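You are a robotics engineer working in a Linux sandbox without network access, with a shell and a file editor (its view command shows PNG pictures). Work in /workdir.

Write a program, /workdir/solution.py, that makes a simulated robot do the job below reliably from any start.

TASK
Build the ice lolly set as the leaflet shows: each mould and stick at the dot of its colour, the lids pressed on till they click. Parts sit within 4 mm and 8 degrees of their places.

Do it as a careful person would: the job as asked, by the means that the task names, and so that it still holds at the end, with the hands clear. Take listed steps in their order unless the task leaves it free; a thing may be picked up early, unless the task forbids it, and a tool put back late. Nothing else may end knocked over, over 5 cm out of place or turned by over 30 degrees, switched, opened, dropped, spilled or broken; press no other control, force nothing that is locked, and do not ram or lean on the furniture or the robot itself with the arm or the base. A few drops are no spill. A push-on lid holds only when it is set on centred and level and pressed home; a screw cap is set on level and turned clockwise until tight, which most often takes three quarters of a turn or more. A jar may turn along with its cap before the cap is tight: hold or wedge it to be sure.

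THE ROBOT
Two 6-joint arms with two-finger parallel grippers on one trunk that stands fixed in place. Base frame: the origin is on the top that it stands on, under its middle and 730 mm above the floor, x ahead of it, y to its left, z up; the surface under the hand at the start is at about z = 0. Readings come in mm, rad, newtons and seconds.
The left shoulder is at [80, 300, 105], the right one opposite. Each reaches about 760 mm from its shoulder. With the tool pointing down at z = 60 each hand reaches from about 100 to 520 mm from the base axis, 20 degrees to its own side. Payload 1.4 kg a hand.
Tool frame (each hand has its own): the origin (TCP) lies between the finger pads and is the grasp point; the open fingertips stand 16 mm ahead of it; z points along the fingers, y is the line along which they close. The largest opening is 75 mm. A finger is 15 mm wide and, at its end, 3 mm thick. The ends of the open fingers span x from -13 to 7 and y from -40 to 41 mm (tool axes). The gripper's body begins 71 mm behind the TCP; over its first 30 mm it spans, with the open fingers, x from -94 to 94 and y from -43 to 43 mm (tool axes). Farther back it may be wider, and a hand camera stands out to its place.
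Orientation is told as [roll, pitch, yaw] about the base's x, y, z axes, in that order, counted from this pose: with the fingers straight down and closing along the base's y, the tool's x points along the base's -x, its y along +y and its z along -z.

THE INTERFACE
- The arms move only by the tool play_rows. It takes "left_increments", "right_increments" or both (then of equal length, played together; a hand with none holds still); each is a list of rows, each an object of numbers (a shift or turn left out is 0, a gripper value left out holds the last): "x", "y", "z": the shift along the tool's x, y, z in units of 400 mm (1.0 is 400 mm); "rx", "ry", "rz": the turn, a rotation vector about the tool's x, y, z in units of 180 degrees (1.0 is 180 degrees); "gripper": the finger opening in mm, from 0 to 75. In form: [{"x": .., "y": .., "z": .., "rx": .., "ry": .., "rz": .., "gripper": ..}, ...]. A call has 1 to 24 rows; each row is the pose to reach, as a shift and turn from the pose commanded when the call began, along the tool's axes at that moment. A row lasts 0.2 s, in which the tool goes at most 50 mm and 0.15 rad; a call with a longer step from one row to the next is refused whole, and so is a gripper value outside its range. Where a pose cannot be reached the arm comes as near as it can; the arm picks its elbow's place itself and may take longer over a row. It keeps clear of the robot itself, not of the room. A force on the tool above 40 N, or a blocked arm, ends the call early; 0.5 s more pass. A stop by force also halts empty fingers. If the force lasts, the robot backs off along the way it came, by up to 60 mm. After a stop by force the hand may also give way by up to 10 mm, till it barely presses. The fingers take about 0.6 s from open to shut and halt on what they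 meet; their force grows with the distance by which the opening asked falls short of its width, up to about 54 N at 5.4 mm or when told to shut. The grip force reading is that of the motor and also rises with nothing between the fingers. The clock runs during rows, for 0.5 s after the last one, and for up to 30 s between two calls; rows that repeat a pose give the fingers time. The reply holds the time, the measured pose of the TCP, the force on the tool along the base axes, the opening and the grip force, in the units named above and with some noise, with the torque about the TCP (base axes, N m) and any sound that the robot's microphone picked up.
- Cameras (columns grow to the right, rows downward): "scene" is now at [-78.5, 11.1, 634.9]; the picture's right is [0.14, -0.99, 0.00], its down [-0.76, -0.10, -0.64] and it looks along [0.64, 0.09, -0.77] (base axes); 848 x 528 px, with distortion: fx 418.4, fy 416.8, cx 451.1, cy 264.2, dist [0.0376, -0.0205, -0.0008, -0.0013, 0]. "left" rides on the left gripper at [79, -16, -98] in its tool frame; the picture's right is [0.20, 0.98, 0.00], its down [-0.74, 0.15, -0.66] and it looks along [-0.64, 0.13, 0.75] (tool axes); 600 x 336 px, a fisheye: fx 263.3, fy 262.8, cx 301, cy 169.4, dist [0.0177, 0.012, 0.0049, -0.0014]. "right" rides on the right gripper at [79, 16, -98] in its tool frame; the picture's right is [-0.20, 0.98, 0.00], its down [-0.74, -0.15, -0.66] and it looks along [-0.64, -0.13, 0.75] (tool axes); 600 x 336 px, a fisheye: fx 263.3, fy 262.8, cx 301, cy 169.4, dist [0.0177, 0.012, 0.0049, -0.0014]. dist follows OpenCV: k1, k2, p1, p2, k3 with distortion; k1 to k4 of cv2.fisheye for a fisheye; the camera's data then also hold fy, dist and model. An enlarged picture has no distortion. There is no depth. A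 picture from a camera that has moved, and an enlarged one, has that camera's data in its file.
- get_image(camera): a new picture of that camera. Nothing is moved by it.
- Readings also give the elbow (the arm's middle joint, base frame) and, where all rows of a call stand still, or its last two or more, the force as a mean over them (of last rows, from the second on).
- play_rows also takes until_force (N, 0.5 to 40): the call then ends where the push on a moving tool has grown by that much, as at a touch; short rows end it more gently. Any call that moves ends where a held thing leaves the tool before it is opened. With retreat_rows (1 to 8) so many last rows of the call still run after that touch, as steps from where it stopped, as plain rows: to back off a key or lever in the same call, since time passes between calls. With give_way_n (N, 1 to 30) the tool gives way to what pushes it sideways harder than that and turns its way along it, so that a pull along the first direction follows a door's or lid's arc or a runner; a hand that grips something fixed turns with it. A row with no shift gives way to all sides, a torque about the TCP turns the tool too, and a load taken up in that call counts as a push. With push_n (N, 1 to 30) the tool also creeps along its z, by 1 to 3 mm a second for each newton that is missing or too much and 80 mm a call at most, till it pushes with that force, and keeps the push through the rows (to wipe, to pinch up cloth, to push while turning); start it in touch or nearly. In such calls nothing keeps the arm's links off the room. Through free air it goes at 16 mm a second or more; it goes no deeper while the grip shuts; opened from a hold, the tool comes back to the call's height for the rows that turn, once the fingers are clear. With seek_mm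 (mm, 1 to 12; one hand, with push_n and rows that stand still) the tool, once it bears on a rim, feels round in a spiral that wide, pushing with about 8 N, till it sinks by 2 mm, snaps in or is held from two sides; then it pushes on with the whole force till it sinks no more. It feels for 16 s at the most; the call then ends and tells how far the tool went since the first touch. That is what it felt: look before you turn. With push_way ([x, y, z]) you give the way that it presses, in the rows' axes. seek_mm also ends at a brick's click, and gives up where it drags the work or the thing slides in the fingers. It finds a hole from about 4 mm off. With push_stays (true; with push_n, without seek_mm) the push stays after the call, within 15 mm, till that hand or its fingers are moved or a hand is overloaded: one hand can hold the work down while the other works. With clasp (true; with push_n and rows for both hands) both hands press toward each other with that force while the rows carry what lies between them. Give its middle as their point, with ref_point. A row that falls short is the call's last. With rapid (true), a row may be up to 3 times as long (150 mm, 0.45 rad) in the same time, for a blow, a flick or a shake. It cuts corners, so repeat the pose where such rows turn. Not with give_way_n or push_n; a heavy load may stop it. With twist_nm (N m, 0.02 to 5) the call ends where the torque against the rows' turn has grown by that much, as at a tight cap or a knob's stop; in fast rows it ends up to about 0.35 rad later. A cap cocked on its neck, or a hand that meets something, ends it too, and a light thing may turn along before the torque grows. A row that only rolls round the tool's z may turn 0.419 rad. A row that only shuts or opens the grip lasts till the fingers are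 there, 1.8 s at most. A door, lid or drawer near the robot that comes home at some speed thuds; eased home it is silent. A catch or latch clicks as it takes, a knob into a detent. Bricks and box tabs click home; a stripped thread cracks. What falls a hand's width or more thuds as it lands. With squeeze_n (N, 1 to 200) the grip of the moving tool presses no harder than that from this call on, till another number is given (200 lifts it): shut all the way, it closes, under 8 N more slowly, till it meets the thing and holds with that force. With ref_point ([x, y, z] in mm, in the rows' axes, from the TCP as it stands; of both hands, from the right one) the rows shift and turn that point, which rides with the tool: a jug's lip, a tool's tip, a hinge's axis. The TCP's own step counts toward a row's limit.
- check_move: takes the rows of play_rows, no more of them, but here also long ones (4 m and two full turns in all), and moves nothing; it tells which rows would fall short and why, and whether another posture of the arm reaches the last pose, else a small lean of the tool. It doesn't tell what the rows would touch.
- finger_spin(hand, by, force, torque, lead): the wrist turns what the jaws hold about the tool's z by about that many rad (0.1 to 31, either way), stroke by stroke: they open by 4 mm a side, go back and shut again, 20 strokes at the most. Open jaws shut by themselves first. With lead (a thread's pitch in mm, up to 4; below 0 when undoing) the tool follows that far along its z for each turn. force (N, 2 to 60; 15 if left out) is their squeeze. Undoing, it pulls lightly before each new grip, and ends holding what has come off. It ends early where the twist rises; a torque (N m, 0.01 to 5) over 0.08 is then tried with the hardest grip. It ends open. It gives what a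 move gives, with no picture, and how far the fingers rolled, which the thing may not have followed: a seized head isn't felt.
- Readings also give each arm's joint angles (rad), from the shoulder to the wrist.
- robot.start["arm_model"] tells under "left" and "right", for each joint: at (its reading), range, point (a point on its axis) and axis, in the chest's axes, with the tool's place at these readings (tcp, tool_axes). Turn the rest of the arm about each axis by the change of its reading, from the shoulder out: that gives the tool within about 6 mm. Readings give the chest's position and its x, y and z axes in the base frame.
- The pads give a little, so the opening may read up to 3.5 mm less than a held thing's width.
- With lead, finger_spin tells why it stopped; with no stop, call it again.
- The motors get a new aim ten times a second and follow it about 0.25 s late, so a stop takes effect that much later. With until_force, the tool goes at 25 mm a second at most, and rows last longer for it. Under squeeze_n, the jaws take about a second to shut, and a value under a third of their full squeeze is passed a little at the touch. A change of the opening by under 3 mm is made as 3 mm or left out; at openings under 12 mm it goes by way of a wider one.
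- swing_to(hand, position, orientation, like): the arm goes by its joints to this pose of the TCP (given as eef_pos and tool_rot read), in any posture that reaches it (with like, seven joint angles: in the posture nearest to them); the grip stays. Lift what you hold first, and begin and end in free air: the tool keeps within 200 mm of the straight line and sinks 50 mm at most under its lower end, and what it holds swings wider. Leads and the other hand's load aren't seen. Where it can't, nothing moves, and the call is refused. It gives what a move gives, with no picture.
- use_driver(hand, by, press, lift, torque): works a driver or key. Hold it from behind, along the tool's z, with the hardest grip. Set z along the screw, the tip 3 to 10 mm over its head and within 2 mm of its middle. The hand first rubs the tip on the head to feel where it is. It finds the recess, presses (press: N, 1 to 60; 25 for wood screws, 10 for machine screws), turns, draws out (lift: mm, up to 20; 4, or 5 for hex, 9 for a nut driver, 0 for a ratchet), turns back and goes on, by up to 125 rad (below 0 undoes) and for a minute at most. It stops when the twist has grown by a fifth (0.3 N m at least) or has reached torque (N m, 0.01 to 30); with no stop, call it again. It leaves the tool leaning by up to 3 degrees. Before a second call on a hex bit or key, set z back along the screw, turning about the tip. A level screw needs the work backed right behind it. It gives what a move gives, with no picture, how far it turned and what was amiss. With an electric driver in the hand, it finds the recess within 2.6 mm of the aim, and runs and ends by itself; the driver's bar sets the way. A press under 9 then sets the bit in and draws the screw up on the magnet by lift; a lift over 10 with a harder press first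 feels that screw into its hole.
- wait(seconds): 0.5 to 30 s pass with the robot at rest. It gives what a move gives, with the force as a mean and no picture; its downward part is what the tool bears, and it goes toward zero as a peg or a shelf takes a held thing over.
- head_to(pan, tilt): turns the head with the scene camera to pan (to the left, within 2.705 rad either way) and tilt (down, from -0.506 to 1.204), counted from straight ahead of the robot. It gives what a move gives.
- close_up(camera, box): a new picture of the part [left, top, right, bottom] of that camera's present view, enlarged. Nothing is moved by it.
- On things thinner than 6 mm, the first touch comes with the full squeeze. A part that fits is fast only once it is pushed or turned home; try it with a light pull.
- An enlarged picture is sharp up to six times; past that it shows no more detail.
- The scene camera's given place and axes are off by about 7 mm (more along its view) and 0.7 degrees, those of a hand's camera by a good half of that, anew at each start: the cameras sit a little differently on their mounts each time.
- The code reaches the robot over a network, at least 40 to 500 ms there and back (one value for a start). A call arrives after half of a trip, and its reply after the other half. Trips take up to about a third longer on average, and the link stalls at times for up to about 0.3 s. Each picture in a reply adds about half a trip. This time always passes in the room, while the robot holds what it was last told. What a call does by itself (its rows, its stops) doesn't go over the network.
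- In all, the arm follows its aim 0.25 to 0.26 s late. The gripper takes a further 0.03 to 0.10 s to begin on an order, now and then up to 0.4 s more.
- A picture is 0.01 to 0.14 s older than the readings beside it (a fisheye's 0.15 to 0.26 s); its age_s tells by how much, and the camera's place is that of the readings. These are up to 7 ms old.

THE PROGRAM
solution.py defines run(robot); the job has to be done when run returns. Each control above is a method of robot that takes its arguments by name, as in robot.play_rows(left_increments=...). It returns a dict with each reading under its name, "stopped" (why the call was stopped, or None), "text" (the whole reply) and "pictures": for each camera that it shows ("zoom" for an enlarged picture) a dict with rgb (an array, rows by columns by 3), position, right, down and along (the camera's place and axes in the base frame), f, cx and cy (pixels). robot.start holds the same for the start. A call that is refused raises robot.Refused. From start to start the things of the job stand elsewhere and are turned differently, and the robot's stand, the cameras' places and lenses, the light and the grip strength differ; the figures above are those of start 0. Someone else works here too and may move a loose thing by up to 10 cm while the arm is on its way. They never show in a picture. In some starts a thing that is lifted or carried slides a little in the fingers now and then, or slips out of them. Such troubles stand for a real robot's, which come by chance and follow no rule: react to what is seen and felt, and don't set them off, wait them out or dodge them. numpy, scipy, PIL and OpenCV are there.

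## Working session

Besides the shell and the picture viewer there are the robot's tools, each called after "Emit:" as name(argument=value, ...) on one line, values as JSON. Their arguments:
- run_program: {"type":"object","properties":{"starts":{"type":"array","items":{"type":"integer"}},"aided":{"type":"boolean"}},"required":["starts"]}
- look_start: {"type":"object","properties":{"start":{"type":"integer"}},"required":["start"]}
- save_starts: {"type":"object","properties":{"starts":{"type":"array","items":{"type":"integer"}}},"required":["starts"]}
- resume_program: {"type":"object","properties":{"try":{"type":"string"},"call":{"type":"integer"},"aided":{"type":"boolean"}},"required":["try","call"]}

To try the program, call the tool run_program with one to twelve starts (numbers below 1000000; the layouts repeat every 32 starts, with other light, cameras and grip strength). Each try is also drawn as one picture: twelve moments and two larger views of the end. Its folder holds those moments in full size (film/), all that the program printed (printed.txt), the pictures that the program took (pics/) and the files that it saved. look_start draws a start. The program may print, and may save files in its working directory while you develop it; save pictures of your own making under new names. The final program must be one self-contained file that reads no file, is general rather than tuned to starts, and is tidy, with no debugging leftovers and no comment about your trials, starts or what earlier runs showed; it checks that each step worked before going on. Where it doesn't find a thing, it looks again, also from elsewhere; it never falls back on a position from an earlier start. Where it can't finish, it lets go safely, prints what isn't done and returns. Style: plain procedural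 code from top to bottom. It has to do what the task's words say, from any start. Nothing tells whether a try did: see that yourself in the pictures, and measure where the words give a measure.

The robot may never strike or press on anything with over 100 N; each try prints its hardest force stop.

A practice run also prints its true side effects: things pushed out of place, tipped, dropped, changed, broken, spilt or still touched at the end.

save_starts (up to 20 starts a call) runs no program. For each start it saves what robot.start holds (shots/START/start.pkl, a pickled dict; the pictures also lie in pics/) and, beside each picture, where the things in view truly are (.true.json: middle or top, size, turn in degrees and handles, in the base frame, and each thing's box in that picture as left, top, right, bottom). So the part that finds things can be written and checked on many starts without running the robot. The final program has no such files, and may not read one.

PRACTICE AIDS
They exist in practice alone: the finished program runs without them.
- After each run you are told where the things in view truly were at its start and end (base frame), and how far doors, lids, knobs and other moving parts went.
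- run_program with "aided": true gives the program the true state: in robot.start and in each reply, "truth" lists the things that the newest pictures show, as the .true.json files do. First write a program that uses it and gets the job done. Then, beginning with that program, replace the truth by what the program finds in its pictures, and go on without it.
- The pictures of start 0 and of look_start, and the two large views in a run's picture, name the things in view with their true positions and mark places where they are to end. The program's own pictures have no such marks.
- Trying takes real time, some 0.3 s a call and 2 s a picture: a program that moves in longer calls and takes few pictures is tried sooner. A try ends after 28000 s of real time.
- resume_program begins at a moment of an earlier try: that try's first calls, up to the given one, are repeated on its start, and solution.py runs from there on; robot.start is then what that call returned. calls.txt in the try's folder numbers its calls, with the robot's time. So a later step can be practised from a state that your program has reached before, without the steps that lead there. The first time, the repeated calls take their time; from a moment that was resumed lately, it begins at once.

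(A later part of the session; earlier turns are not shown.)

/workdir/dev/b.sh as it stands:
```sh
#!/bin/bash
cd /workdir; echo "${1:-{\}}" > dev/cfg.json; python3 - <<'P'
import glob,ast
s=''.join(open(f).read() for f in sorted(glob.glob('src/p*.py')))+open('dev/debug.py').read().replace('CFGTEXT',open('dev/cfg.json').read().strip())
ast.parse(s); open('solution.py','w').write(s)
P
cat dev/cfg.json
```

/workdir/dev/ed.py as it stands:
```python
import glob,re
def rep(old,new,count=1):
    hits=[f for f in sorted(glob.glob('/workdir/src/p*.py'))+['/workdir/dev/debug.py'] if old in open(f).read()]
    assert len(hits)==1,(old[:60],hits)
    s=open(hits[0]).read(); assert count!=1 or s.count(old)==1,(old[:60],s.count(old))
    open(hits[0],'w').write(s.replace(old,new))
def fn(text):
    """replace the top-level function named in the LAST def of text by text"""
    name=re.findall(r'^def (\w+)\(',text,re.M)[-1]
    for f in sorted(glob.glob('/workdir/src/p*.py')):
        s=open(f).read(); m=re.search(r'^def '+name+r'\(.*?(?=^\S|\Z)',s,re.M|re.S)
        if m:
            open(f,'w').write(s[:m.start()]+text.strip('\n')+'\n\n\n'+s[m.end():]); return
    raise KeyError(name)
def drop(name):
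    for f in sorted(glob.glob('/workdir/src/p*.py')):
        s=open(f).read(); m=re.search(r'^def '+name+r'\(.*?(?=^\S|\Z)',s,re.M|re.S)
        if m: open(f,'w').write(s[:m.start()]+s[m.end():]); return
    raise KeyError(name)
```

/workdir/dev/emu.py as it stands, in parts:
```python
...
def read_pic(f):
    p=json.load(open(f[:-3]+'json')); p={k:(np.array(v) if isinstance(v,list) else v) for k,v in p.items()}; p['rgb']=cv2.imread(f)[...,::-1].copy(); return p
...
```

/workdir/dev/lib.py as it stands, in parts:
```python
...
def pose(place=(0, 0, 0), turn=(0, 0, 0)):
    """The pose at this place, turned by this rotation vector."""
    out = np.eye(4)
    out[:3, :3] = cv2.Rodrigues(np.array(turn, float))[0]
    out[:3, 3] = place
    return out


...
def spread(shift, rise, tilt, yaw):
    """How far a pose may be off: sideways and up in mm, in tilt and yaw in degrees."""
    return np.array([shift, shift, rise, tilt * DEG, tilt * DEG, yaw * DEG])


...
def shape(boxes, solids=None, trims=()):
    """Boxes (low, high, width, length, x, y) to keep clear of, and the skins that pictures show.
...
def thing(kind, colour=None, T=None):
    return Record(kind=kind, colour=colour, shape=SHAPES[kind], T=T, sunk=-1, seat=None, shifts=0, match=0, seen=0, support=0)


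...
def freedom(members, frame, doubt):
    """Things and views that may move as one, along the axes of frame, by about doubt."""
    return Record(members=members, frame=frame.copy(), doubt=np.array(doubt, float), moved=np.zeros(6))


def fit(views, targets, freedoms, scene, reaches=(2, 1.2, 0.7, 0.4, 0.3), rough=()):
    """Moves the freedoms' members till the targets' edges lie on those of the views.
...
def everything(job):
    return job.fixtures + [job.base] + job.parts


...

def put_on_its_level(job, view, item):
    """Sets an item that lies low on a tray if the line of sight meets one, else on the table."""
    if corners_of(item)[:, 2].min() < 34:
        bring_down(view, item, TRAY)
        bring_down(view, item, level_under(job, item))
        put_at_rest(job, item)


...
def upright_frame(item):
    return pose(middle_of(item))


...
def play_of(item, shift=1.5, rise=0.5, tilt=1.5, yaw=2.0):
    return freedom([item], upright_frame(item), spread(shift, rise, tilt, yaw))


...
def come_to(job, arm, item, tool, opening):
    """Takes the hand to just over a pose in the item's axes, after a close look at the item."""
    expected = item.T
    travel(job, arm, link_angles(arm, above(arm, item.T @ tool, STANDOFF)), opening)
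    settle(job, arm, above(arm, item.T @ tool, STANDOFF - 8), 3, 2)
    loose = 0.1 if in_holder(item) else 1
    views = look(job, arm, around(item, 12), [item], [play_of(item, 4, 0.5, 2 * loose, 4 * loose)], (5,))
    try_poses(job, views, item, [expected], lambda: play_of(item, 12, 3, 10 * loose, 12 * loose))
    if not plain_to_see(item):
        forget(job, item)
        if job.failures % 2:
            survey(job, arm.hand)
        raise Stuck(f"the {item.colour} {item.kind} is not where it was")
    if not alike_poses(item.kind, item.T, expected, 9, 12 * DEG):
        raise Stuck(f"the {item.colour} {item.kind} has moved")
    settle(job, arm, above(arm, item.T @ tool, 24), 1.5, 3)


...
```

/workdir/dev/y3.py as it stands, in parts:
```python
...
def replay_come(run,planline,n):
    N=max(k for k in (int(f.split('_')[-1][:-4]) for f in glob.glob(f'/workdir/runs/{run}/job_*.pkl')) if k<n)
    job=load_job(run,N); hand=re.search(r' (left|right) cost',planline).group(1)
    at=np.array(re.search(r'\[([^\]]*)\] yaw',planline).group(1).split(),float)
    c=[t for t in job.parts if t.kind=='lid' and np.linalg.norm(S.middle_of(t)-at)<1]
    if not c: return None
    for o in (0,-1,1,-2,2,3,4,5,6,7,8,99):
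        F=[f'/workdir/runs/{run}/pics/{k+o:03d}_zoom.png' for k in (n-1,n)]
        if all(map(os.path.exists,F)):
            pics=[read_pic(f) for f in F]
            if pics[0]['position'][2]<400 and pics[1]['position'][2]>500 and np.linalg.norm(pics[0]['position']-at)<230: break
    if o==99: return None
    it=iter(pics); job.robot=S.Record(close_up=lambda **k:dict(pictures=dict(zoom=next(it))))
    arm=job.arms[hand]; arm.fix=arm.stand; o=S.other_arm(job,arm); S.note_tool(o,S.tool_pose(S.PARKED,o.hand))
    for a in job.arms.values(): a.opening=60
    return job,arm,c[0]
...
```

```bash
cd /workdir/dev; cat >> emu.py <<'E'
def pic_index(run):
    calls=[int(l.split()[0]) for l in open(f'/workdir/runs/{run}/calls.txt') if l[0].isdigit() and l.split()[3] in('close_up','get_image')]
    pics=sorted((f for f in glob.glob(f'/workdir/runs/{run}/pics/*.png') if '/000_' not in f),key=lambda f:int(f.split('/')[-1].split('_')[0]))
    assert len(calls)==len(pics),(len(calls),len(pics))
    return dict(zip(calls,pics))
E
python3 - <<'E'
s=open('y3.py').read()
a=s.index("    for o in (0,-1"); b=s.index("    it=iter(pics)")
s=s[:a]+"    I=pic_index(run); pics=[read_pic(I[k]) for k in (n-1,n)]\n"+s[b:]
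open('y3.py','w').write(s)
E
python3 y3.py
```

```text
043_start64 382 tilt 0 as is 0.99 346 435 flipped 0.95 363 336 ratio 0.77
043_start64 412 tilt 0 as is 0.97 441 490 flipped 0.90 468 407 ratio 0.83
043_start64 444 tilt 0 as is 0.98 439 489 flipped 0.92 500 434 ratio 0.89
043_start64 476 tilt 0 as is 0.98 434 483 flipped 0.92 463 413 ratio 0.86
043_start64 507 tilt 13 as is 0.86 278 272 flipped 0.64 277 94 ratio 0.35
043_start66 353 tilt 0 as is 0.92 345 346 flipped 0.89 368 294 ratio 0.85
043_start66 421 tilt 0 as is 0.99 429 485 flipped 0.85 456 331 ratio 0.68
043_start66 455 tilt 0 as is 0.98 438 489 flipped 0.91 464 409 ratio 0.84
043_start66 485 tilt 0 as is 0.98 353 422 flipped 0.83 415 295 ratio 0.70
043_start66 518 tilt 0 as is 0.98 424 461 flipped 0.79 484 296 ratio 0.64
043_start67 355 tilt 0 as is 0.98 462 512 flipped 0.83 454 305 ratio 0.59
043_start67 385 tilt 0 as is 0.98 437 479 flipped 0.84 465 325 ratio 0.68
043_start67 422 tilt 0 as is 0.00 373 -373 flipped 0.00 462 -462 ratio 1.24
043_start67 436 tilt 0 as is 0.99 417 516 flipped 0.92 473 411 ratio 0.80
043_start67 473 tilt 0 as is 1.00 323 377 flipped 0.96 331 304 ratio 0.81
043_start67 511 tilt 0 as is 0.86 331 298 flipped 0.82 344 226 ratio 0.76
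043_start68 385 tilt 0 as is 0.94 337 334 flipped 0.90 347 275 ratio 0.82
043_start68 417 tilt 0 as is 0.98 414 487 flipped 0.92 472 398 ratio 0.82
043_start68 454 tilt 0 as is 0.98 393 477 flipped 0.91 449 398 ratio 0.83
043_start68 488 tilt 0 as is 0.98 381 468 flipped 0.91 407 339 ratio 0.72
043_start68 520 tilt 0 as is 0.92 357 365 flipped 0.80 370 241 ratio 0.66
043_start69 382 tilt 1 as is 0.92 338 331 flipped 0.78 355 197 ratio 0.60
043_start69 422 tilt 0 as is 0.89 378 350 flipped 0.87 381 295 ratio 0.84
043_start69 453 tilt 0 as is 0.98 431 481 flipped 0.84 456 325 ratio 0.68
043_start69 483 tilt 0 as is 0.98 376 429 flipped 0.85 464 335 ratio 0.78
043_start69 516 tilt 0 as is 0.98 365 406 flipped 0.91 423 373 ratio 0.92
043_start70 350 tilt 0 as is 0.96 456 558 flipped 0.89 487 419 ratio 0.75
043_start70 380 tilt 0 as is 0.98 446 497 flipped 0.91 473 397 ratio 0.80
043_start70 414 tilt 0 as is 0.98 437 497 flipped 0.92 491 416 ratio 0.84
043_start70 449 tilt 0 as is 0.99 425 497 flipped 0.92 484 426 ratio 0.86
043_start70 480 tilt 1 as is 0.90 430 431 flipped 0.84 465 326 ratio 0.76
043_start71 397 tilt 1 as is 0.92 377 376 flipped 0.79 409 254 ratio 0.68
043_start71 439 tilt 0 as is 0.98 472 521 flipped 0.84 469 332 ratio 0.64
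043_start71 475 tilt 0 as is 0.98 422 468 flipped 0.78 480 287 ratio 0.61
043_start71 539 tilt 0 as is 0.91 396 424 flipped 0.85 425 318 ratio 0.75
043_start71 572 tilt 148 as is 0.82 208 170 flipped 0.99 194 266 ratio 1.57
043_start71 777 tilt 1 as is 0.99 387 461 flipped 0.92 415 366 ratio 0.79
043_start75 366 tilt 1 as is 0.99 339 421 flipped 0.91 394 352 ratio 0.84
043_start75 398 tilt 0 as is 0.99 428 478 flipped 0.84 457 327 ratio 0.68
043_start75 433 tilt 0 as is 0.97 427 465 flipped 0.85 457 348 ratio 0.75
043_start75 466 tilt 0 as is 0.98 377 425 flipped 0.85 440 326 ratio 0.77
043_start75 500 tilt 11 as is 0.96 350 409 flipped 0.81 416 258 ratio 0.63
```

```bash
cd /workdir/dev; python3 - <<'E'
from ed import *
fn('''
def check_side(views, item, scene):
    """A lid looks much the same from both sides: turns it over where that fits clearly better."""
    if item.kind == "lid":
        other = thing("lid", "white", item.T @ pose(Z * 21, X * np.pi))
        fit(views, [other], [freedom([other], upright_frame(other), spread(2, 2, 4, 4))], [s for s in scene if s is not item])
        if other.support > 1.1 * abs(item.support):
            item.T, item.match, item.seen, item.support = other.T, other.match, other.seen, other.support


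def surely_seen(item):
    return item.match > 0.83 or item.support > 6 * item.shape.radius
''')
rep('''            else:
                put_on_its_level(job, view, item)
''','''            else:
                check_side([view], item, everything(job))
                put_on_its_level(job, view, item)
''')
rep('''lambda: play_of(item, 12, 3, 10 * loose, 12 * loose))
''','''lambda: play_of(item, 12, 3, 10 * loose, 12 * loose))
    check_side(views, item, everything(job))
''')
E
cat d3.py | head -30; python3 -c "import emu"; (NOBUILD=1 OMP_NUM_THREADS=1 python3 d7.py "range(0,16)" > ../tmp/o1.txt 2>&1 &  NOBUILD=1 OMP_NUM_THREADS=1 python3 d7.py "range(16,32)" > ../tmp/o2.txt 2>&1; wait); cat ../tmp/o1.txt ../tmp/o2.txt | cut -c1-200
```

```text
from d1 import *
NAMES={'lolly stand base':'base','end frame':'frame','mould deck':'deck','lolly mould':'mould','lolly stick':'stick','lolly filler':'filler','drip lid':'lid'}
def truth(k):
    out=[]
    for c in('scene','left','right'):
        for t in json.load(open(f'/workdir/shots/{k}/pics/000_{c}.true.json'))['things']:
            if t['name'] in NAMES and not any(o[0]==NAMES[t['name']] and np.allclose(o[1],t['centre']) for o in out): out.append((NAMES[t['name']],np.array(t['centre']),t))
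    return out
if __name__=='__main__':
  for k in range(32):
    job=load(k); tr=truth(k); b=[t for t in tr if t[0]=='base'][0]
    eb=S.middle_of(job.base)-b[1]; yaw=(np.degrees(S.heading(job.base.T[:3,0]))-b[2]['yaw']+90)%180-90
    E={}
    for kind,c,t in tr:
        if kind=='base': continue
        m=min((S.middle_of(p)-c for p in job.parts if p.kind==kind),key=np.linalg.norm); E.setdefault(kind,[]).append(m-eb)
    walls=[(round(np.degrees(S.heading(w.T[:3,0])),1),round((w.T[:3,3]-(350,0,0))@w.T[:3,0])) for w in job.room if w.kind=='wall']
    print(k,'base',eb[:2],f'{yaw:.1f}','rel: stick',np.mean(E['stick'],0)[:2],'mould',np.mean(E['mould'],0)[:2],f"max {np.linalg.norm(E['mould'],axis=1).max():.0f}",'frame',np.mean(E['frame'],0)[:2],walls)
0 19 11s 
1 19 10s 
2 19 11s 
3 19 10s 
4 19 11s 
5 19 9s 
6 19 10s 
7 19 13s 
     white lid [223.8 224.2  10.4] yaw -12 tilt 32 m 0.99 seen 218 err [0. 0. 0.] WAS [223.8 223.8  10.4] yaw -12 tilt 32 m 0.99 seen 218
8 19 18s 
9 19 11s 
10 19 11s 
11 19 12s 
     white lid [514.1 165.1   8.7] yaw -263 tilt 10 m 0.98 seen 173 err [0. 0. 0.] WAS [512.  164.3   8.7] yaw -263 tilt 10 m 0.98 seen 173
12 19 10s 
13 19 9s 
14 19 10s 
15 19 11s 
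16 19 10s 
17 19 11s 
18 19 10s 
19 19 10s 
20 19 10s 
21 19 10s 
22 19 10s 
     blue deck [ 339.  -174.2   24. ] yaw 1 tilt 0 m 0.75 seen 1408 err [ 0.9  0.3 -0. ] WAS [ 338.6 -175.7   24. ] yaw -179 tilt 0 m 0.83 seen 1394
23 19 11s 
     white lid [490.9 160.6  10.6] yaw -103 tilt 41 m 0.96 seen 173 err [0. 0. 0.] WAS [490.7 160.2  10.6] yaw 77 tilt 40 m 0.96 seen 173
24 19 9s 
25 19 12s 
26 19 11s 
27 19 14s 
     purple mould [262.5 481.9  39. ] yaw -31 tilt 14 m 0.83 seen 272 err [-3.7 -1.1  1. ] WAS [273.3 498.4  19.5] yaw -200 tilt 86 m 0.74 seen 277
28 19 11s 
     white lid [501.9 176.7  10.3] yaw -90 tilt 31 m 0.99 seen 169 err [0. 0. 0.] WAS [501.8 176.4  10.3] yaw -270 tilt 31 m 0.99 seen 169
29 19 12s 
30 19 9s 
31 19 11s 
     blue deck [ 337.5 -168.    24. ] yaw -0 tilt 0 m 0.76 seen 1407 err [-1.7  0.5 -0. ] WAS [ 335.9 -169.    24. ] yaw -180 tilt 0 m 0.82 seen 1383
     white lid [193.4 277.1   8.8] yaw 6 tilt 11 m 0.98 seen 268 err [0. 0. 0.] WAS [193.3 275.6   8.8] yaw 6 tilt 11 m 0.98 seen 268
```

```bash
cd /workdir/dev; ./b.sh '{}'
```

```text
{}
```

Emit:
run_program(starts=[69,71,76,77,78,79,80,81,82,83])

```text
start 69: the program ran to its end; ended at 1916 s after 1638 calls; force stops 0; side effects: none; picture: runs/044_start69/film.png
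truly, at the start (base frame, mm): lolly stand base middle [379.0, -19.0, 13.0], turned -97.0 degrees; end frame middle [387.0, -332.0, 43.0], turned -3.0 degrees; end frame middle [452.0, -336.0, 43.0], turned -3.0 degrees; mould deck middle [363.0, -235.0, 24.0], turned -3.0 degrees; lolly mould middle [388.0, 436.0, 38.0], turned -54.0 degrees; lolly stick middle [443.0, 294.0, 58.0], turned 0.0 degrees; lolly mould middle [519.0, 438.0, 19.0], turned 11.0 degrees; lolly stick middle [337.0, 294.0, 58.0], turned 0.0 degrees; lolly mould middle [336.0, 368.0, 47.0], turned 0.0 degrees; lolly stick middle [499.0, 294.0, 58.0], turned 0.0 degrees; lolly mould middle [444.0, 368.0, 47.0], turned 0.0 degrees; lolly stick middle [391.0, 294.0, 58.0], turned 0.0 degrees; lolly mould middle [220.0, 347.0, 38.0], turned -8.0 degrees; lolly stick middle [283.0, 294.0, 58.0], turned 0.0 degrees; lolly filler middle [483.0, -59.0, 32.0], turned 13.0 degrees; drip lid middle [336.0, 216.0, 17.0], turned 0.0 degrees
truly, at the end (base frame, mm): lolly stand base middle [379.0, -19.0, 13.0], turned -97.0 degrees; end frame middle [395.0, 113.0, 46.0], turned 83.0 degrees; end frame middle [362.0, -150.0, 46.0], turned 83.0 degrees; mould deck middle [378.0, -19.0, 65.0], turned -97.0 degrees; lolly mould middle [391.0, 80.0, 50.0], turned 83.0 degrees; lolly stick middle [391.0, 80.0, 85.0], turned -96.0 degrees; lolly mould middle [386.0, 40.0, 50.0], turned -97.0 degrees; lolly stick middle [386.0, 40.0, 85.0], turned -97.0 degrees; lolly mould middle [380.0, 1.0, 50.0], turned -97.0 degrees; lolly stick middle [380.0, 0.0, 85.0], turned -96.0 degrees; lolly mould middle [376.0, -39.0, 50.0], turned -97.0 degrees; lolly stick middle [376.0, -39.0, 85.0], turned -97.0 degrees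; lolly mould middle [504.0, -110.0, 11.0], turned -30.0 degrees; lolly stick middle [140.0, -119.0, 5.0], turned 135.0 degrees; lolly filler middle [457.0, -38.0, 13.0], turned -137.0 degrees; drip lid middle [376.0, -39.0, 89.0], turned -98.0 degrees
Trying again: the green mould is not where it was
Trying again: the seat of the purple stick is not as it was
Trying again: the seat of the purple stick is not as it was
Trying again: the seat of the purple stick is not as it was
Trying again: the yellow stick is not in its place
Trying again: the yellow stick is not in its place
Trying again: the yellow stick is not in its place
Trying again: the yellow stick is not in its place
Trying again: the seat of the purple stick is not as it was
Trying again: the seat of the purple stick is not as it was
Trying again: the seat of the purple stick is not as it was
Trying again: the seat of the purple stick is not as it was
Trying again: the seat of the purple stick is not as it was
Trying again: the seat of the purple stick is not as it was
Trying again: the seat of the purple stick is not as it was
Trying again: the seat of the purple stick is not as it was
Trying again: the seat of the purple stick is not as it was
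Trying again: the seat of the purple stick is not as it was
Trying again: the seat of the purple stick is not as it was
Trying again: the seat of the purple stick is not as it was
Trying again: the seat of the purple stick is not as it was
Trying again: the seat of the purple stick is not as it was
Trying again: the seat of the purple stick is not as it was
Trying again: the seat of the purple stick is not as it was
Trying again: the seat of the purple stick is not as it was
Trying again: the seat of the purple stick is not as it was
Trying again: the seat of the purple stick is not as it was
Trying again: the seat of the purple stick is not as it was
Trying again: the seat of the purple stick is not as it was
Trying again: the seat of the purple stick is not as it was
Trying again: the seat of the purple stick is not as it was
Trying again: the seat of the purple stick is not as it was
Trying again: the right arm was stopped: out of reach
Trying again: the seat of the purple stick is not as it was
Trying again: the seat of the purple stick is not as it was
Trying again: the seat of the purple stick is not as it was
Trying again: the seat of the purple stick is not as it was
Trying again: the seat of the purple stick is not as it was
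Trying again: the seat of the purple stick is not as it was
Trying again: the seat of the purple stick is not as it was
Trying again: the seat of the purple stick is not as it was
Not in place: purple stick, pink filler (not found)
seated 17 calls 1638 real 2071

start 71: the program ran to its end; ended at 960 s after 771 calls; force stops 0; side effects: none; picture: runs/044_start71/film.png
truly, at the start (base frame, mm): lolly stand base middle [412.0, 4.0, 13.0], turned -89.0 degrees; end frame middle [401.0, -314.0, 43.0], turned 6.0 degrees; end frame middle [465.0, -307.0, 43.0], turned 6.0 degrees; mould deck middle [361.0, -221.0, 24.0], turned 6.0 degrees; lolly mould middle [392.0, 466.0, 38.0], turned -142.0 degrees; lolly stick middle [430.0, 291.0, 58.0], turned 2.0 degrees; lolly mould middle [567.0, 373.0, 38.0], turned -14.0 degrees; lolly stick middle [324.0, 288.0, 58.0], turned 2.0 degrees; lolly mould middle [312.0, 412.0, 38.0], turned 175.0 degrees; lolly stick middle [486.0, 293.0, 58.0], turned 2.0 degrees; lolly mould middle [429.0, 365.0, 47.0], turned 2.0 degrees; lolly stick middle [378.0, 290.0, 58.0], turned 2.0 degrees; lolly mould middle [238.0, 410.0, 38.0], turned 147.0 degrees; lolly stick middle [270.0, 287.0, 58.0], turned 2.0 degrees; lolly filler middle [346.0, -342.0, 41.0], turned -21.0 degrees; drip lid middle [325.0, 210.0, 17.0], turned 2.0 degrees
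truly, at the end (base frame, mm): lolly stand base middle [412.0, 4.0, 13.0], turned -89.0 degrees; end frame middle [409.0, 136.0, 46.0], turned 91.0 degrees; end frame middle [415.0, -128.0, 46.0], turned 91.0 degrees; mould deck middle [412.0, 4.0, 65.0], turned -89.0 degrees; lolly mould middle [410.0, 103.0, 50.0], turned 91.0 degrees; lolly stick middle [410.0, 103.0, 85.0], turned -88.0 degrees; lolly mould middle [410.0, 63.0, 50.0], turned -89.0 degrees; lolly stick middle [410.0, 64.0, 85.0], turned -89.0 degrees; lolly mould middle [412.0, 23.0, 50.0], turned 91.0 degrees; lolly stick middle [412.0, 23.0, 85.0], turned -88.0 degrees; lolly mould middle [413.0, -17.0, 50.0], turned -89.0 degrees; lolly stick middle [413.0, -17.0, 85.0], turned -88.0 degrees; lolly mould middle [413.0, -57.0, 50.0], turned 92.0 degrees; lolly stick middle [413.0, -57.0, 85.0], turned -85.0 degrees; lolly filler middle [415.0, -98.0, 66.0], turned 148.0 degrees; drip lid middle [413.0, -57.0, 89.0], turned -88.0 degrees
Trying again: the white lid lies badly in the fingers
The set is built.
seated 19 calls 771 real 890

start 76: the program ran to its end; ended at 806 s after 721 calls; force stops 0; side effects: none; picture: runs/044_start76/film.png
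truly, at the start (base frame, mm): lolly stand base middle [372.0, 12.0, 13.0], turned -89.0 degrees; end frame middle [411.0, -334.0, 43.0], turned -4.0 degrees; end frame middle [476.0, -338.0, 43.0], turned -4.0 degrees; mould deck middle [387.0, -236.0, 24.0], turned -4.0 degrees; lolly mould middle [390.0, 368.0, 47.0], turned 0.0 degrees; lolly stick middle [443.0, 294.0, 58.0], turned 0.0 degrees; lolly mould middle [539.0, 345.0, 38.0], turned -160.0 degrees; lolly stick middle [337.0, 294.0, 58.0], turned 0.0 degrees; lolly mould middle [336.0, 368.0, 47.0], turned 0.0 degrees; lolly stick middle [499.0, 294.0, 58.0], turned 0.0 degrees; lolly mould middle [444.0, 368.0, 47.0], turned 0.0 degrees; lolly stick middle [391.0, 294.0, 58.0], turned 0.0 degrees; lolly mould middle [223.0, 352.0, 38.0], turned -120.0 degrees; lolly stick middle [283.0, 294.0, 58.0], turned 0.0 degrees; lolly filler middle [335.0, -367.0, 41.0], turned 38.0 degrees; drip lid middle [336.0, 216.0, 17.0], turned 0.0 degrees
truly, at the end (base frame, mm): lolly stand base middle [372.0, 12.0, 13.0], turned -89.0 degrees; end frame middle [370.0, 144.0, 46.0], turned 91.0 degrees; end frame middle [374.0, -120.0, 46.0], turned 91.0 degrees; mould deck middle [373.0, 12.0, 65.0], turned -89.0 degrees; lolly mould middle [371.0, 113.0, 50.0], turned -89.0 degrees; lolly stick middle [372.0, 113.0, 85.0], turned -88.0 degrees; lolly mould middle [372.0, 72.0, 50.0], turned 91.0 degrees; lolly stick middle [372.0, 72.0, 85.0], turned -88.0 degrees; lolly mould middle [372.0, 32.0, 50.0], turned -89.0 degrees; lolly stick middle [373.0, 32.0, 85.0], turned -90.0 degrees; lolly mould middle [373.0, -8.0, 50.0], turned -89.0 degrees; lolly stick middle [373.0, -8.0, 85.0], turned -87.0 degrees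; lolly mould middle [374.0, -48.0, 50.0], turned 91.0 degrees; lolly stick middle [373.0, -48.0, 85.0], turned -85.0 degrees; lolly filler middle [374.0, -90.0, 66.0], turned -150.0 degrees; drip lid middle [371.0, 113.0, 89.0], turned 91.0 degrees
Trying again: the white lid is not where it was
The set is built.
seated 19 calls 721 real 777

start 77: the program ran to its end; ended at 1108 s after 880 calls; force stops 0; side effects: none; picture: runs/044_start77/film.png
truly, at the start (base frame, mm): lolly stand base middle [413.0, 6.0, 13.0], turned -77.0 degrees; end frame middle [416.0, -339.0, 43.0], turned 2.0 degrees; end frame middle [481.0, -336.0, 43.0], turned 2.0 degrees; mould deck middle [382.0, -244.0, 24.0], turned 2.0 degrees; lolly mould middle [390.0, 368.0, 47.0], turned 0.0 degrees; lolly stick middle [443.0, 294.0, 58.0], turned 0.0 degrees; lolly mould middle [566.0, 314.0, 38.0], turned 103.0 degrees; lolly stick middle [337.0, 294.0, 58.0], turned 0.0 degrees; lolly mould middle [341.0, 418.0, 38.0], turned -179.0 degrees; lolly stick middle [499.0, 294.0, 58.0], turned 0.0 degrees; lolly mould middle [476.0, 450.0, 38.0], turned -137.0 degrees; lolly stick middle [391.0, 294.0, 58.0], turned 0.0 degrees; lolly mould middle [282.0, 368.0, 47.0], turned 0.0 degrees; lolly stick middle [283.0, 294.0, 58.0], turned 0.0 degrees; lolly filler middle [601.0, -276.0, 32.0], turned -118.0 degrees; drip lid middle [336.0, 216.0, 17.0], turned 0.0 degrees
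truly, at the end (base frame, mm): lolly stand base middle [413.0, 6.0, 13.0], turned -77.0 degrees; end frame middle [384.0, 135.0, 46.0], turned 103.0 degrees; end frame middle [443.0, -123.0, 46.0], turned 103.0 degrees; mould deck middle [414.0, 5.0, 65.0], turned -77.0 degrees; lolly mould middle [393.0, 103.0, 50.0], turned -77.0 degrees; lolly stick middle [393.0, 103.0, 85.0], turned -76.0 degrees; lolly mould middle [401.0, 64.0, 50.0], turned 103.0 degrees; lolly stick middle [402.0, 64.0, 85.0], turned -76.0 degrees; lolly mould middle [410.0, 25.0, 50.0], turned 103.0 degrees; lolly stick middle [410.0, 25.0, 85.0], turned -77.0 degrees; lolly mould middle [419.0, -14.0, 50.0], turned 103.0 degrees; lolly stick middle [420.0, -15.0, 85.0], turned -77.0 degrees; lolly mould middle [428.0, -53.0, 50.0], turned -77.0 degrees; lolly stick middle [427.0, -53.0, 85.0], turned -73.0 degrees; lolly filler middle [438.0, -95.0, 66.0], turned -153.0 degrees; drip lid middle [419.0, -14.0, 89.0], turned -77.0 degrees
Trying again: the left arm was stopped: stopped in row 1 (left hand): the arm was blocked; the commanded pose is now the measured one
Trying again: the left arm cannot reach that far
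Trying again: the pink filler is not where it was
The set is built.
seated 19 calls 880 real 975

start 78: the program ran to its end; ended at 1525 s after 1462 calls; force stops 0; side effects: none; picture: runs/044_start78/film.png
truly, at the start (base frame, mm): lolly stand base middle [393.0, -5.0, 13.0], turned -85.0 degrees; end frame middle [379.0, -340.0, 43.0], turned -8.0 degrees; end frame middle [443.0, -349.0, 43.0], turned -8.0 degrees; mould deck middle [362.0, -241.0, 24.0], turned -8.0 degrees; lolly mould middle [390.0, 368.0, 47.0], turned 0.0 degrees; lolly stick middle [443.0, 294.0, 58.0], turned 0.0 degrees; lolly mould middle [533.0, 439.0, 11.0], turned 66.0 degrees; lolly stick middle [337.0, 294.0, 58.0], turned 0.0 degrees; lolly mould middle [336.0, 368.0, 47.0], turned 0.0 degrees; lolly stick middle [499.0, 294.0, 58.0], turned 0.0 degrees; lolly mould middle [444.0, 368.0, 47.0], turned 0.0 degrees; lolly stick middle [391.0, 294.0, 58.0], turned 0.0 degrees; lolly mould middle [259.0, 447.0, 38.0], turned -153.0 degrees; lolly stick middle [283.0, 294.0, 58.0], turned 0.0 degrees; lolly filler middle [546.0, -305.0, 32.0], turned -53.0 degrees; drip lid middle [335.0, 249.0, 17.0], turned 81.0 degrees
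truly, at the end (base frame, mm): lolly stand base middle [393.0, -4.0, 13.0], turned -85.0 degrees; end frame middle [383.0, 127.0, 46.0], turned 95.0 degrees; end frame middle [404.0, -136.0, 46.0], turned 95.0 degrees; mould deck middle [394.0, -5.0, 65.0], turned -85.0 degrees; lolly mould middle [386.0, 95.0, 50.0], turned -85.0 degrees; lolly stick middle [386.0, 95.0, 85.0], turned -84.0 degrees; lolly mould middle [389.0, 55.0, 50.0], turned -85.0 degrees; lolly stick middle [390.0, 55.0, 85.0], turned -85.0 degrees; lolly mould middle [393.0, 15.0, 50.0], turned -85.0 degrees; lolly stick middle [393.0, 15.0, 85.0], turned -84.0 degrees; lolly mould middle [396.0, -25.0, 50.0], turned -85.0 degrees; lolly stick middle [396.0, -25.0, 85.0], turned -85.0 degrees; lolly mould middle [323.0, -93.0, 11.0], turned -107.0 degrees; lolly stick middle [190.0, -11.0, 5.0], turned -63.0 degrees; lolly filler middle [546.0, -305.0, 32.0], turned -53.0 degrees; drip lid middle [393.0, 15.0, 89.0], turned 94.0 degrees
Trying again: the seat of the purple stick is not as it was
Trying again: the seat of the purple stick is not as it was
Trying again: the seat of the purple stick is not as it was
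Trying again: the seat of the purple stick is not as it was
Trying again: the seat of the purple stick is not as it was
Trying again: the seat of the purple stick is not as it was
Trying again: the seat of the purple stick is not as it was
Trying again: the seat of the purple stick is not as it was
Trying again: the seat of the purple stick is not as it was
Trying again: the purple stick is not where it was
Trying again: the purple stick is not where it was
Trying again: the purple stick is not where it was
Trying again: the seat of the purple stick is not as it was
Trying again: the seat of the purple stick is not as it was
Trying again: the seat of the purple stick is not as it was
Trying again: the seat of the purple stick is not as it was
Trying again: the seat of the purple stick is not as it was
Trying again: the seat of the purple stick is not as it was
Trying again: the seat of the purple stick is not as it was
Trying again: the seat of the purple stick is not as it was
Trying again: the seat of the purple stick is not as it was
Trying again: the seat of the purple stick is not as it was
Trying again: the seat of the purple stick is not as it was
Trying again: the seat of the purple stick is not as it was
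Trying again: the seat of the purple stick is not as it was
Trying again: the seat of the purple stick is not as it was
Trying again: the seat of the purple stick is not as it was
Trying again: the seat of the purple stick is not as it was
Trying again: the seat of the purple stick is not as it was
Trying again: the seat of the purple stick is not as it was
Trying again: the seat of the purple stick is not as it was
Trying again: the seat of the purple stick is not as it was
Trying again: the seat of the purple stick is not as it was
Trying again: the seat of the purple stick is not as it was
Trying again: something is in the way of the purple stick
Trying again: the seat of the purple stick is not as it was
Trying again: the seat of the purple stick is not as it was
Trying again: the seat of the purple stick is not as it was
Trying again: the seat of the purple stick is not as it was
Trying again: the seat of the purple stick is not as it was
Not in place: pink filler, purple stick
seated 17 calls 1462 real 1555

start 79: the program ran to its end; ended at 763 s after 753 calls; force stops 0; side effects: none; picture: runs/044_start79/film.png
truly, at the start (base frame, mm): lolly stand base middle [372.0, 7.0, 13.0], turned -94.0 degrees; end frame middle [413.0, -325.0, 43.0], turned 13.0 degrees; end frame middle [476.0, -311.0, 43.0], turned 13.0 degrees; mould deck middle [362.0, -238.0, 24.0], turned 13.0 degrees; lolly mould middle [390.0, 368.0, 47.0], turned 0.0 degrees; lolly stick middle [443.0, 294.0, 58.0], turned 0.0 degrees; lolly mould middle [478.0, 432.0, 38.0], turned 95.0 degrees; lolly stick middle [337.0, 294.0, 58.0], turned 0.0 degrees; lolly mould middle [336.0, 368.0, 47.0], turned 0.0 degrees; lolly stick middle [499.0, 294.0, 58.0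], turned 0.0 degrees; lolly mould middle [444.0, 368.0, 47.0], turned 0.0 degrees; lolly stick middle [391.0, 294.0, 58.0], turned 0.0 degrees; lolly mould middle [226.0, 397.0, 38.0], turned -159.0 degrees; lolly stick middle [283.0, 294.0, 58.0], turned 0.0 degrees; lolly filler middle [475.0, 50.0, 32.0], turned -141.0 degrees; drip lid middle [336.0, 216.0, 17.0], turned 0.0 degrees
truly, at the end (base frame, mm): lolly stand base middle [372.0, 7.0, 13.0], turned -94.0 degrees; end frame middle [381.0, 138.0, 46.0], turned 86.0 degrees; end frame middle [362.0, -125.0, 46.0], turned 86.0 degrees; mould deck middle [371.0, 7.0, 65.0], turned -94.0 degrees; lolly mould middle [378.0, 107.0, 50.0], turned -94.0 degrees; lolly stick middle [378.0, 106.0, 85.0], turned -94.0 degrees; lolly mould middle [375.0, 67.0, 50.0], turned 86.0 degrees; lolly stick middle [375.0, 68.0, 85.0], turned -94.0 degrees; lolly mould middle [372.0, 27.0, 50.0], turned -94.0 degrees; lolly stick middle [372.0, 28.0, 85.0], turned -93.0 degrees; lolly mould middle [369.0, -12.0, 50.0], turned -94.0 degrees; lolly stick middle [369.0, -12.0, 85.0], turned -93.0 degrees; lolly mould middle [367.0, -52.0, 50.0], turned 86.0 degrees; lolly stick middle [366.0, -52.0, 85.0], turned -90.0 degrees; lolly filler middle [365.0, -94.0, 66.0], turned -153.0 degrees; drip lid middle [369.0, -12.0, 89.0], turned -94.0 degrees
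The set is built.
seated 19 calls 753 real 767

start 80: the program ran to its end; ended at 1267 s after 1210 calls; force stops 0; side effects: none; picture: runs/044_start80/film.png
truly, at the start (base frame, mm): lolly stand base middle [330.0, 50.0, 13.0], turned -90.0 degrees; end frame middle [370.0, -266.0, 43.0], turned 0.0 degrees; end frame middle [435.0, -266.0, 43.0], turned 0.0 degrees; mould deck middle [340.0, -170.0, 24.0], turned 0.0 degrees; lolly mould middle [309.0, 390.0, 47.0], turned -63.0 degrees; lolly stick middle [393.0, 344.0, 58.0], turned 0.0 degrees; lolly mould middle [529.0, 495.0, 11.0], turned 4.0 degrees; lolly stick middle [287.0, 344.0, 58.0], turned 0.0 degrees; lolly mould middle [309.0, 497.0, 11.0], turned -94.0 degrees; lolly stick middle [449.0, 344.0, 58.0], turned 0.0 degrees; lolly mould middle [394.0, 418.0, 47.0], turned 0.0 degrees; lolly stick middle [341.0, 344.0, 58.0], turned 0.0 degrees; lolly mould middle [232.0, 418.0, 47.0], turned 0.0 degrees; lolly stick middle [233.0, 344.0, 58.0], turned 0.0 degrees; lolly filler middle [355.0, -350.0, 32.0], turned -81.0 degrees; drip lid middle [286.0, 266.0, 17.0], turned 0.0 degrees
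truly, at the end (base frame, mm): lolly stand base middle [330.0, 50.0, 13.0], turned -90.0 degrees; end frame middle [330.0, -82.0, 46.0], turned 90.0 degrees; end frame middle [330.0, 182.0, 46.0], turned 90.0 degrees; mould deck middle [330.0, 50.0, 65.0], turned -90.0 degrees; lolly mould middle [330.0, 150.0, 50.0], turned -90.0 degrees; lolly stick middle [330.0, 150.0, 85.0], turned -90.0 degrees; lolly mould middle [330.0, 110.0, 50.0], turned -90.0 degrees; lolly stick middle [330.0, 110.0, 85.0], turned -89.0 degrees; lolly mould middle [330.0, 70.0, 50.0], turned -90.0 degrees; lolly stick middle [330.0, 70.0, 85.0], turned -89.0 degrees; lolly mould middle [330.0, 29.0, 50.0], turned -90.0 degrees; lolly stick middle [330.0, 29.0, 85.0], turned -89.0 degrees; lolly mould middle [331.0, -11.0, 50.0], turned -90.0 degrees; lolly stick middle [331.0, -11.0, 85.0], turned 90.0 degrees; lolly filler middle [331.0, -53.0, 66.0], turned 11.0 degrees; drip lid middle [331.0, -11.0, 89.0], turned 90.0 degrees
Trying again: the purple stick does not go in
Trying again: the purple stick does not go in
Trying again: the purple stick does not go in
Trying again: the right arm was stopped: out of reach
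Trying again: the right arm was stopped: out of reach
Trying again: the right arm was stopped: out of reach
Trying again: the right arm was stopped: out of reach
The set is built.
seated 19 calls 1210 real 1250

start 81: the program ran to its end; ended at 854 s after 622 calls; force stops 0; side effects: none; picture: runs/044_start81/film.png
truly, at the start (base frame, mm): lolly stand base middle [382.0, 9.0, 13.0], turned -93.0 degrees; end frame middle [409.0, -317.0, 43.0], turned 5.0 degrees; end frame middle [474.0, -312.0, 43.0], turned 5.0 degrees; mould deck middle [371.0, -224.0, 24.0], turned 5.0 degrees; lolly mould middle [390.0, 368.0, 47.0], turned 0.0 degrees; lolly stick middle [443.0, 294.0, 58.0], turned 0.0 degrees; lolly mould middle [589.0, 383.0, 11.0], turned 35.0 degrees; lolly stick middle [337.0, 294.0, 58.0], turned 0.0 degrees; lolly mould middle [336.0, 368.0, 47.0], turned 0.0 degrees; lolly stick middle [499.0, 294.0, 58.0], turned 0.0 degrees; lolly mould middle [440.0, 431.0, 38.0], turned -156.0 degrees; lolly stick middle [391.0, 294.0, 58.0], turned 0.0 degrees; lolly mould middle [282.0, 434.0, 38.0], turned 69.0 degrees; lolly stick middle [283.0, 294.0, 58.0], turned 0.0 degrees; lolly filler middle [308.0, -293.0, 41.0], turned -85.0 degrees; drip lid middle [336.0, 216.0, 17.0], turned 0.0 degrees
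truly, at the end (base frame, mm): lolly stand base middle [291.0, -155.0, 13.0], turned -76.0 degrees; end frame middle [238.0, -296.0, 28.0], turned 94.0 degrees; end frame middle [258.0, -25.0, 46.0], turned 104.0 degrees; mould deck middle [206.0, -167.0, 28.0], turned -86.0 degrees; lolly mould middle [224.0, -67.0, 33.0], turned -90.0 degrees; lolly stick middle [398.0, -174.0, 93.0], turned -89.0 degrees; lolly mould middle [226.0, -102.0, 31.0], turned -81.0 degrees; lolly stick middle [394.0, -67.0, 93.0], turned -89.0 degrees; lolly mould middle [225.0, -146.0, 30.0], turned -89.0 degrees; lolly stick middle [400.0, -228.0, 93.0], turned -88.0 degrees; lolly mould middle [215.0, -186.0, 28.0], turned 96.0 degrees; lolly stick middle [396.0, -121.0, 93.0], turned -89.0 degrees; lolly mould middle [234.0, -221.0, 29.0], turned -77.0 degrees; lolly stick middle [167.0, 112.0, 5.0], turned -6.0 degrees; lolly filler middle [305.0, -377.0, 22.0], turned -56.0 degrees; drip lid middle [176.0, -190.0, 25.0], turned -84.0 degrees
Trying again: the stand is not to be seen
Trying again: the stand is not to be seen
Trying again: the stand is not to be seen
Trying again: the stand is not to be seen
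Trying again: the stand is not to be seen
Trying again: the stand is not to be seen
Trying again: the stand is not to be seen
Trying again: the stand is not to be seen
Trying again: the stand is not to be seen
Trying again: the stand is not to be seen
Giving up: the stand is not to be seen
Not in place: orange stick, purple stick (not found), yellow stick (not found), red stick (not found), green stick (not found), pink filler (not found)
seated 13 calls 622 real 738

start 82: the program ran to its end; ended at 968 s after 882 calls; force stops 0; side effects: none; picture: runs/044_start82/film.png
truly, at the start (base frame, mm): lolly stand base middle [389.0, -7.0, 13.0], turned -88.0 degrees; end frame middle [387.0, -358.0, 43.0], turned -9.0 degrees; end frame middle [452.0, -368.0, 43.0], turned -9.0 degrees; mould deck middle [372.0, -258.0, 24.0], turned -9.0 degrees; lolly mould middle [374.0, 441.0, 38.0], turned 93.0 degrees; lolly stick middle [443.0, 294.0, 58.0], turned 0.0 degrees; lolly stick middle [337.0, 294.0, 58.0], turned 0.0 degrees; lolly mould middle [336.0, 368.0, 47.0], turned 0.0 degrees; lolly stick middle [499.0, 294.0, 58.0], turned 0.0 degrees; lolly mould middle [459.0, 441.0, 11.0], turned -98.0 degrees; lolly stick middle [391.0, 294.0, 58.0], turned 0.0 degrees; lolly mould middle [229.0, 377.0, 38.0], turned 65.0 degrees; lolly stick middle [283.0, 294.0, 58.0], turned 0.0 degrees; lolly filler middle [493.0, -349.0, 41.0], turned -102.0 degrees; drip lid middle [336.0, 216.0, 17.0], turned 0.0 degrees; drip lid middle [390.0, 216.0, 17.0], turned 0.0 degrees
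truly, at the end (base frame, mm): lolly stand base middle [389.0, -7.0, 13.0], turned -88.0 degrees; end frame middle [384.0, 125.0, 46.0], turned 92.0 degrees; end frame middle [394.0, -139.0, 46.0], turned 92.0 degrees; mould deck middle [389.0, -8.0, 65.0], turned -88.0 degrees; lolly mould middle [385.0, 92.0, 50.0], turned -88.0 degrees; lolly stick middle [385.0, 93.0, 85.0], turned -87.0 degrees; lolly mould middle [388.0, 52.0, 50.0], turned 92.0 degrees; lolly stick middle [388.0, 52.0, 85.0], turned -87.0 degrees; lolly mould middle [389.0, 12.0, 50.0], turned -88.0 degrees; lolly stick middle [389.0, 12.0, 85.0], turned -87.0 degrees; lolly mould middle [391.0, -28.0, 50.0], turned 92.0 degrees; lolly stick middle [391.0, -29.0, 85.0], turned -88.0 degrees; lolly mould middle [392.0, -68.0, 50.0], turned -88.0 degrees; lolly stick middle [392.0, -68.0, 85.0], turned -84.0 degrees; lolly filler middle [393.0, -109.0, 66.0], turned -33.0 degrees; drip lid middle [391.0, -28.0, 89.0], turned -88.0 degrees
Trying again: the purple stick jams in its holder and lifts the tray
The set is built.
seated 19 calls 882 real 975

start 83: the program ran to its end; ended at 696 s after 619 calls; force stops 0; side effects: none; picture: runs/044_start83/film.png
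truly, at the start (base frame, mm): lolly stand base middle [416.0, 10.0, 13.0], turned -86.0 degrees; end frame middle [420.0, -316.0, 43.0], turned 0.0 degrees; end frame middle [485.0, -316.0, 43.0], turned 0.0 degrees; mould deck middle [390.0, -220.0, 24.0], turned 0.0 degrees; lolly mould middle [382.0, 434.0, 38.0], turned -101.0 degrees; lolly stick middle [445.0, 294.0, 58.0], turned 0.0 degrees; lolly mould middle [524.0, 396.0, 47.0], turned 59.0 degrees; lolly stick middle [337.0, 294.0, 58.0], turned 0.0 degrees; lolly mould middle [365.0, 384.0, 47.0], turned -18.0 degrees; lolly stick middle [497.0, 294.0, 58.0], turned 0.0 degrees; lolly mould middle [444.0, 368.0, 47.0], turned 0.0 degrees; lolly stick middle [391.0, 294.0, 58.0], turned 0.0 degrees; lolly mould middle [218.0, 436.0, 38.0], turned -8.0 degrees; lolly stick middle [282.0, 294.0, 58.0], turned 0.0 degrees; lolly filler middle [291.0, -404.0, 32.0], turned -162.0 degrees; drip lid middle [336.0, 216.0, 17.0], turned 0.0 degrees
truly, at the end (base frame, mm): lolly stand base middle [416.0, 10.0, 13.0], turned -86.0 degrees; end frame middle [406.0, 141.0, 46.0], turned 94.0 degrees; end frame middle [425.0, -122.0, 46.0], turned 94.0 degrees; mould deck middle [416.0, 9.0, 65.0], turned -86.0 degrees; lolly mould middle [408.0, 109.0, 50.0], turned 93.0 degrees; lolly stick middle [445.0, 294.0, 58.0], turned 0.0 degrees; lolly mould middle [411.0, 69.0, 50.0], turned 93.0 degrees; lolly stick middle [337.0, 294.0, 58.0], turned 0.0 degrees; lolly mould middle [414.0, 29.0, 50.0], turned -86.0 degrees; lolly stick middle [499.0, 294.0, 58.0], turned 0.0 degrees; lolly mould middle [417.0, -11.0, 50.0], turned -85.0 degrees; lolly stick middle [391.0, 294.0, 58.0], turned 0.0 degrees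; lolly mould middle [259.0, -63.0, 11.0], turned -168.0 degrees; lolly stick middle [95.0, -30.0, 5.0], turned -112.0 degrees; lolly filler middle [291.0, -404.0, 32.0], turned -162.0 degrees; drip lid middle [417.0, -11.0, 89.0], turned -85.0 degrees
Trying again: the seat of the purple stick is not as it was
Trying again: the stand is not to be seen
Trying again: the stand is not to be seen
Trying again: the stand is not to be seen
Trying again: the stand is not to be seen
Trying again: the stand is not to be seen
Trying again: the stand is not to be seen
Trying again: the stand is not to be seen
Giving up: the stand is not to be seen
Not in place: yellow stick, red stick, orange stick, green stick, pink filler, purple stick (not found)
seated 13 calls 619 real 699
```

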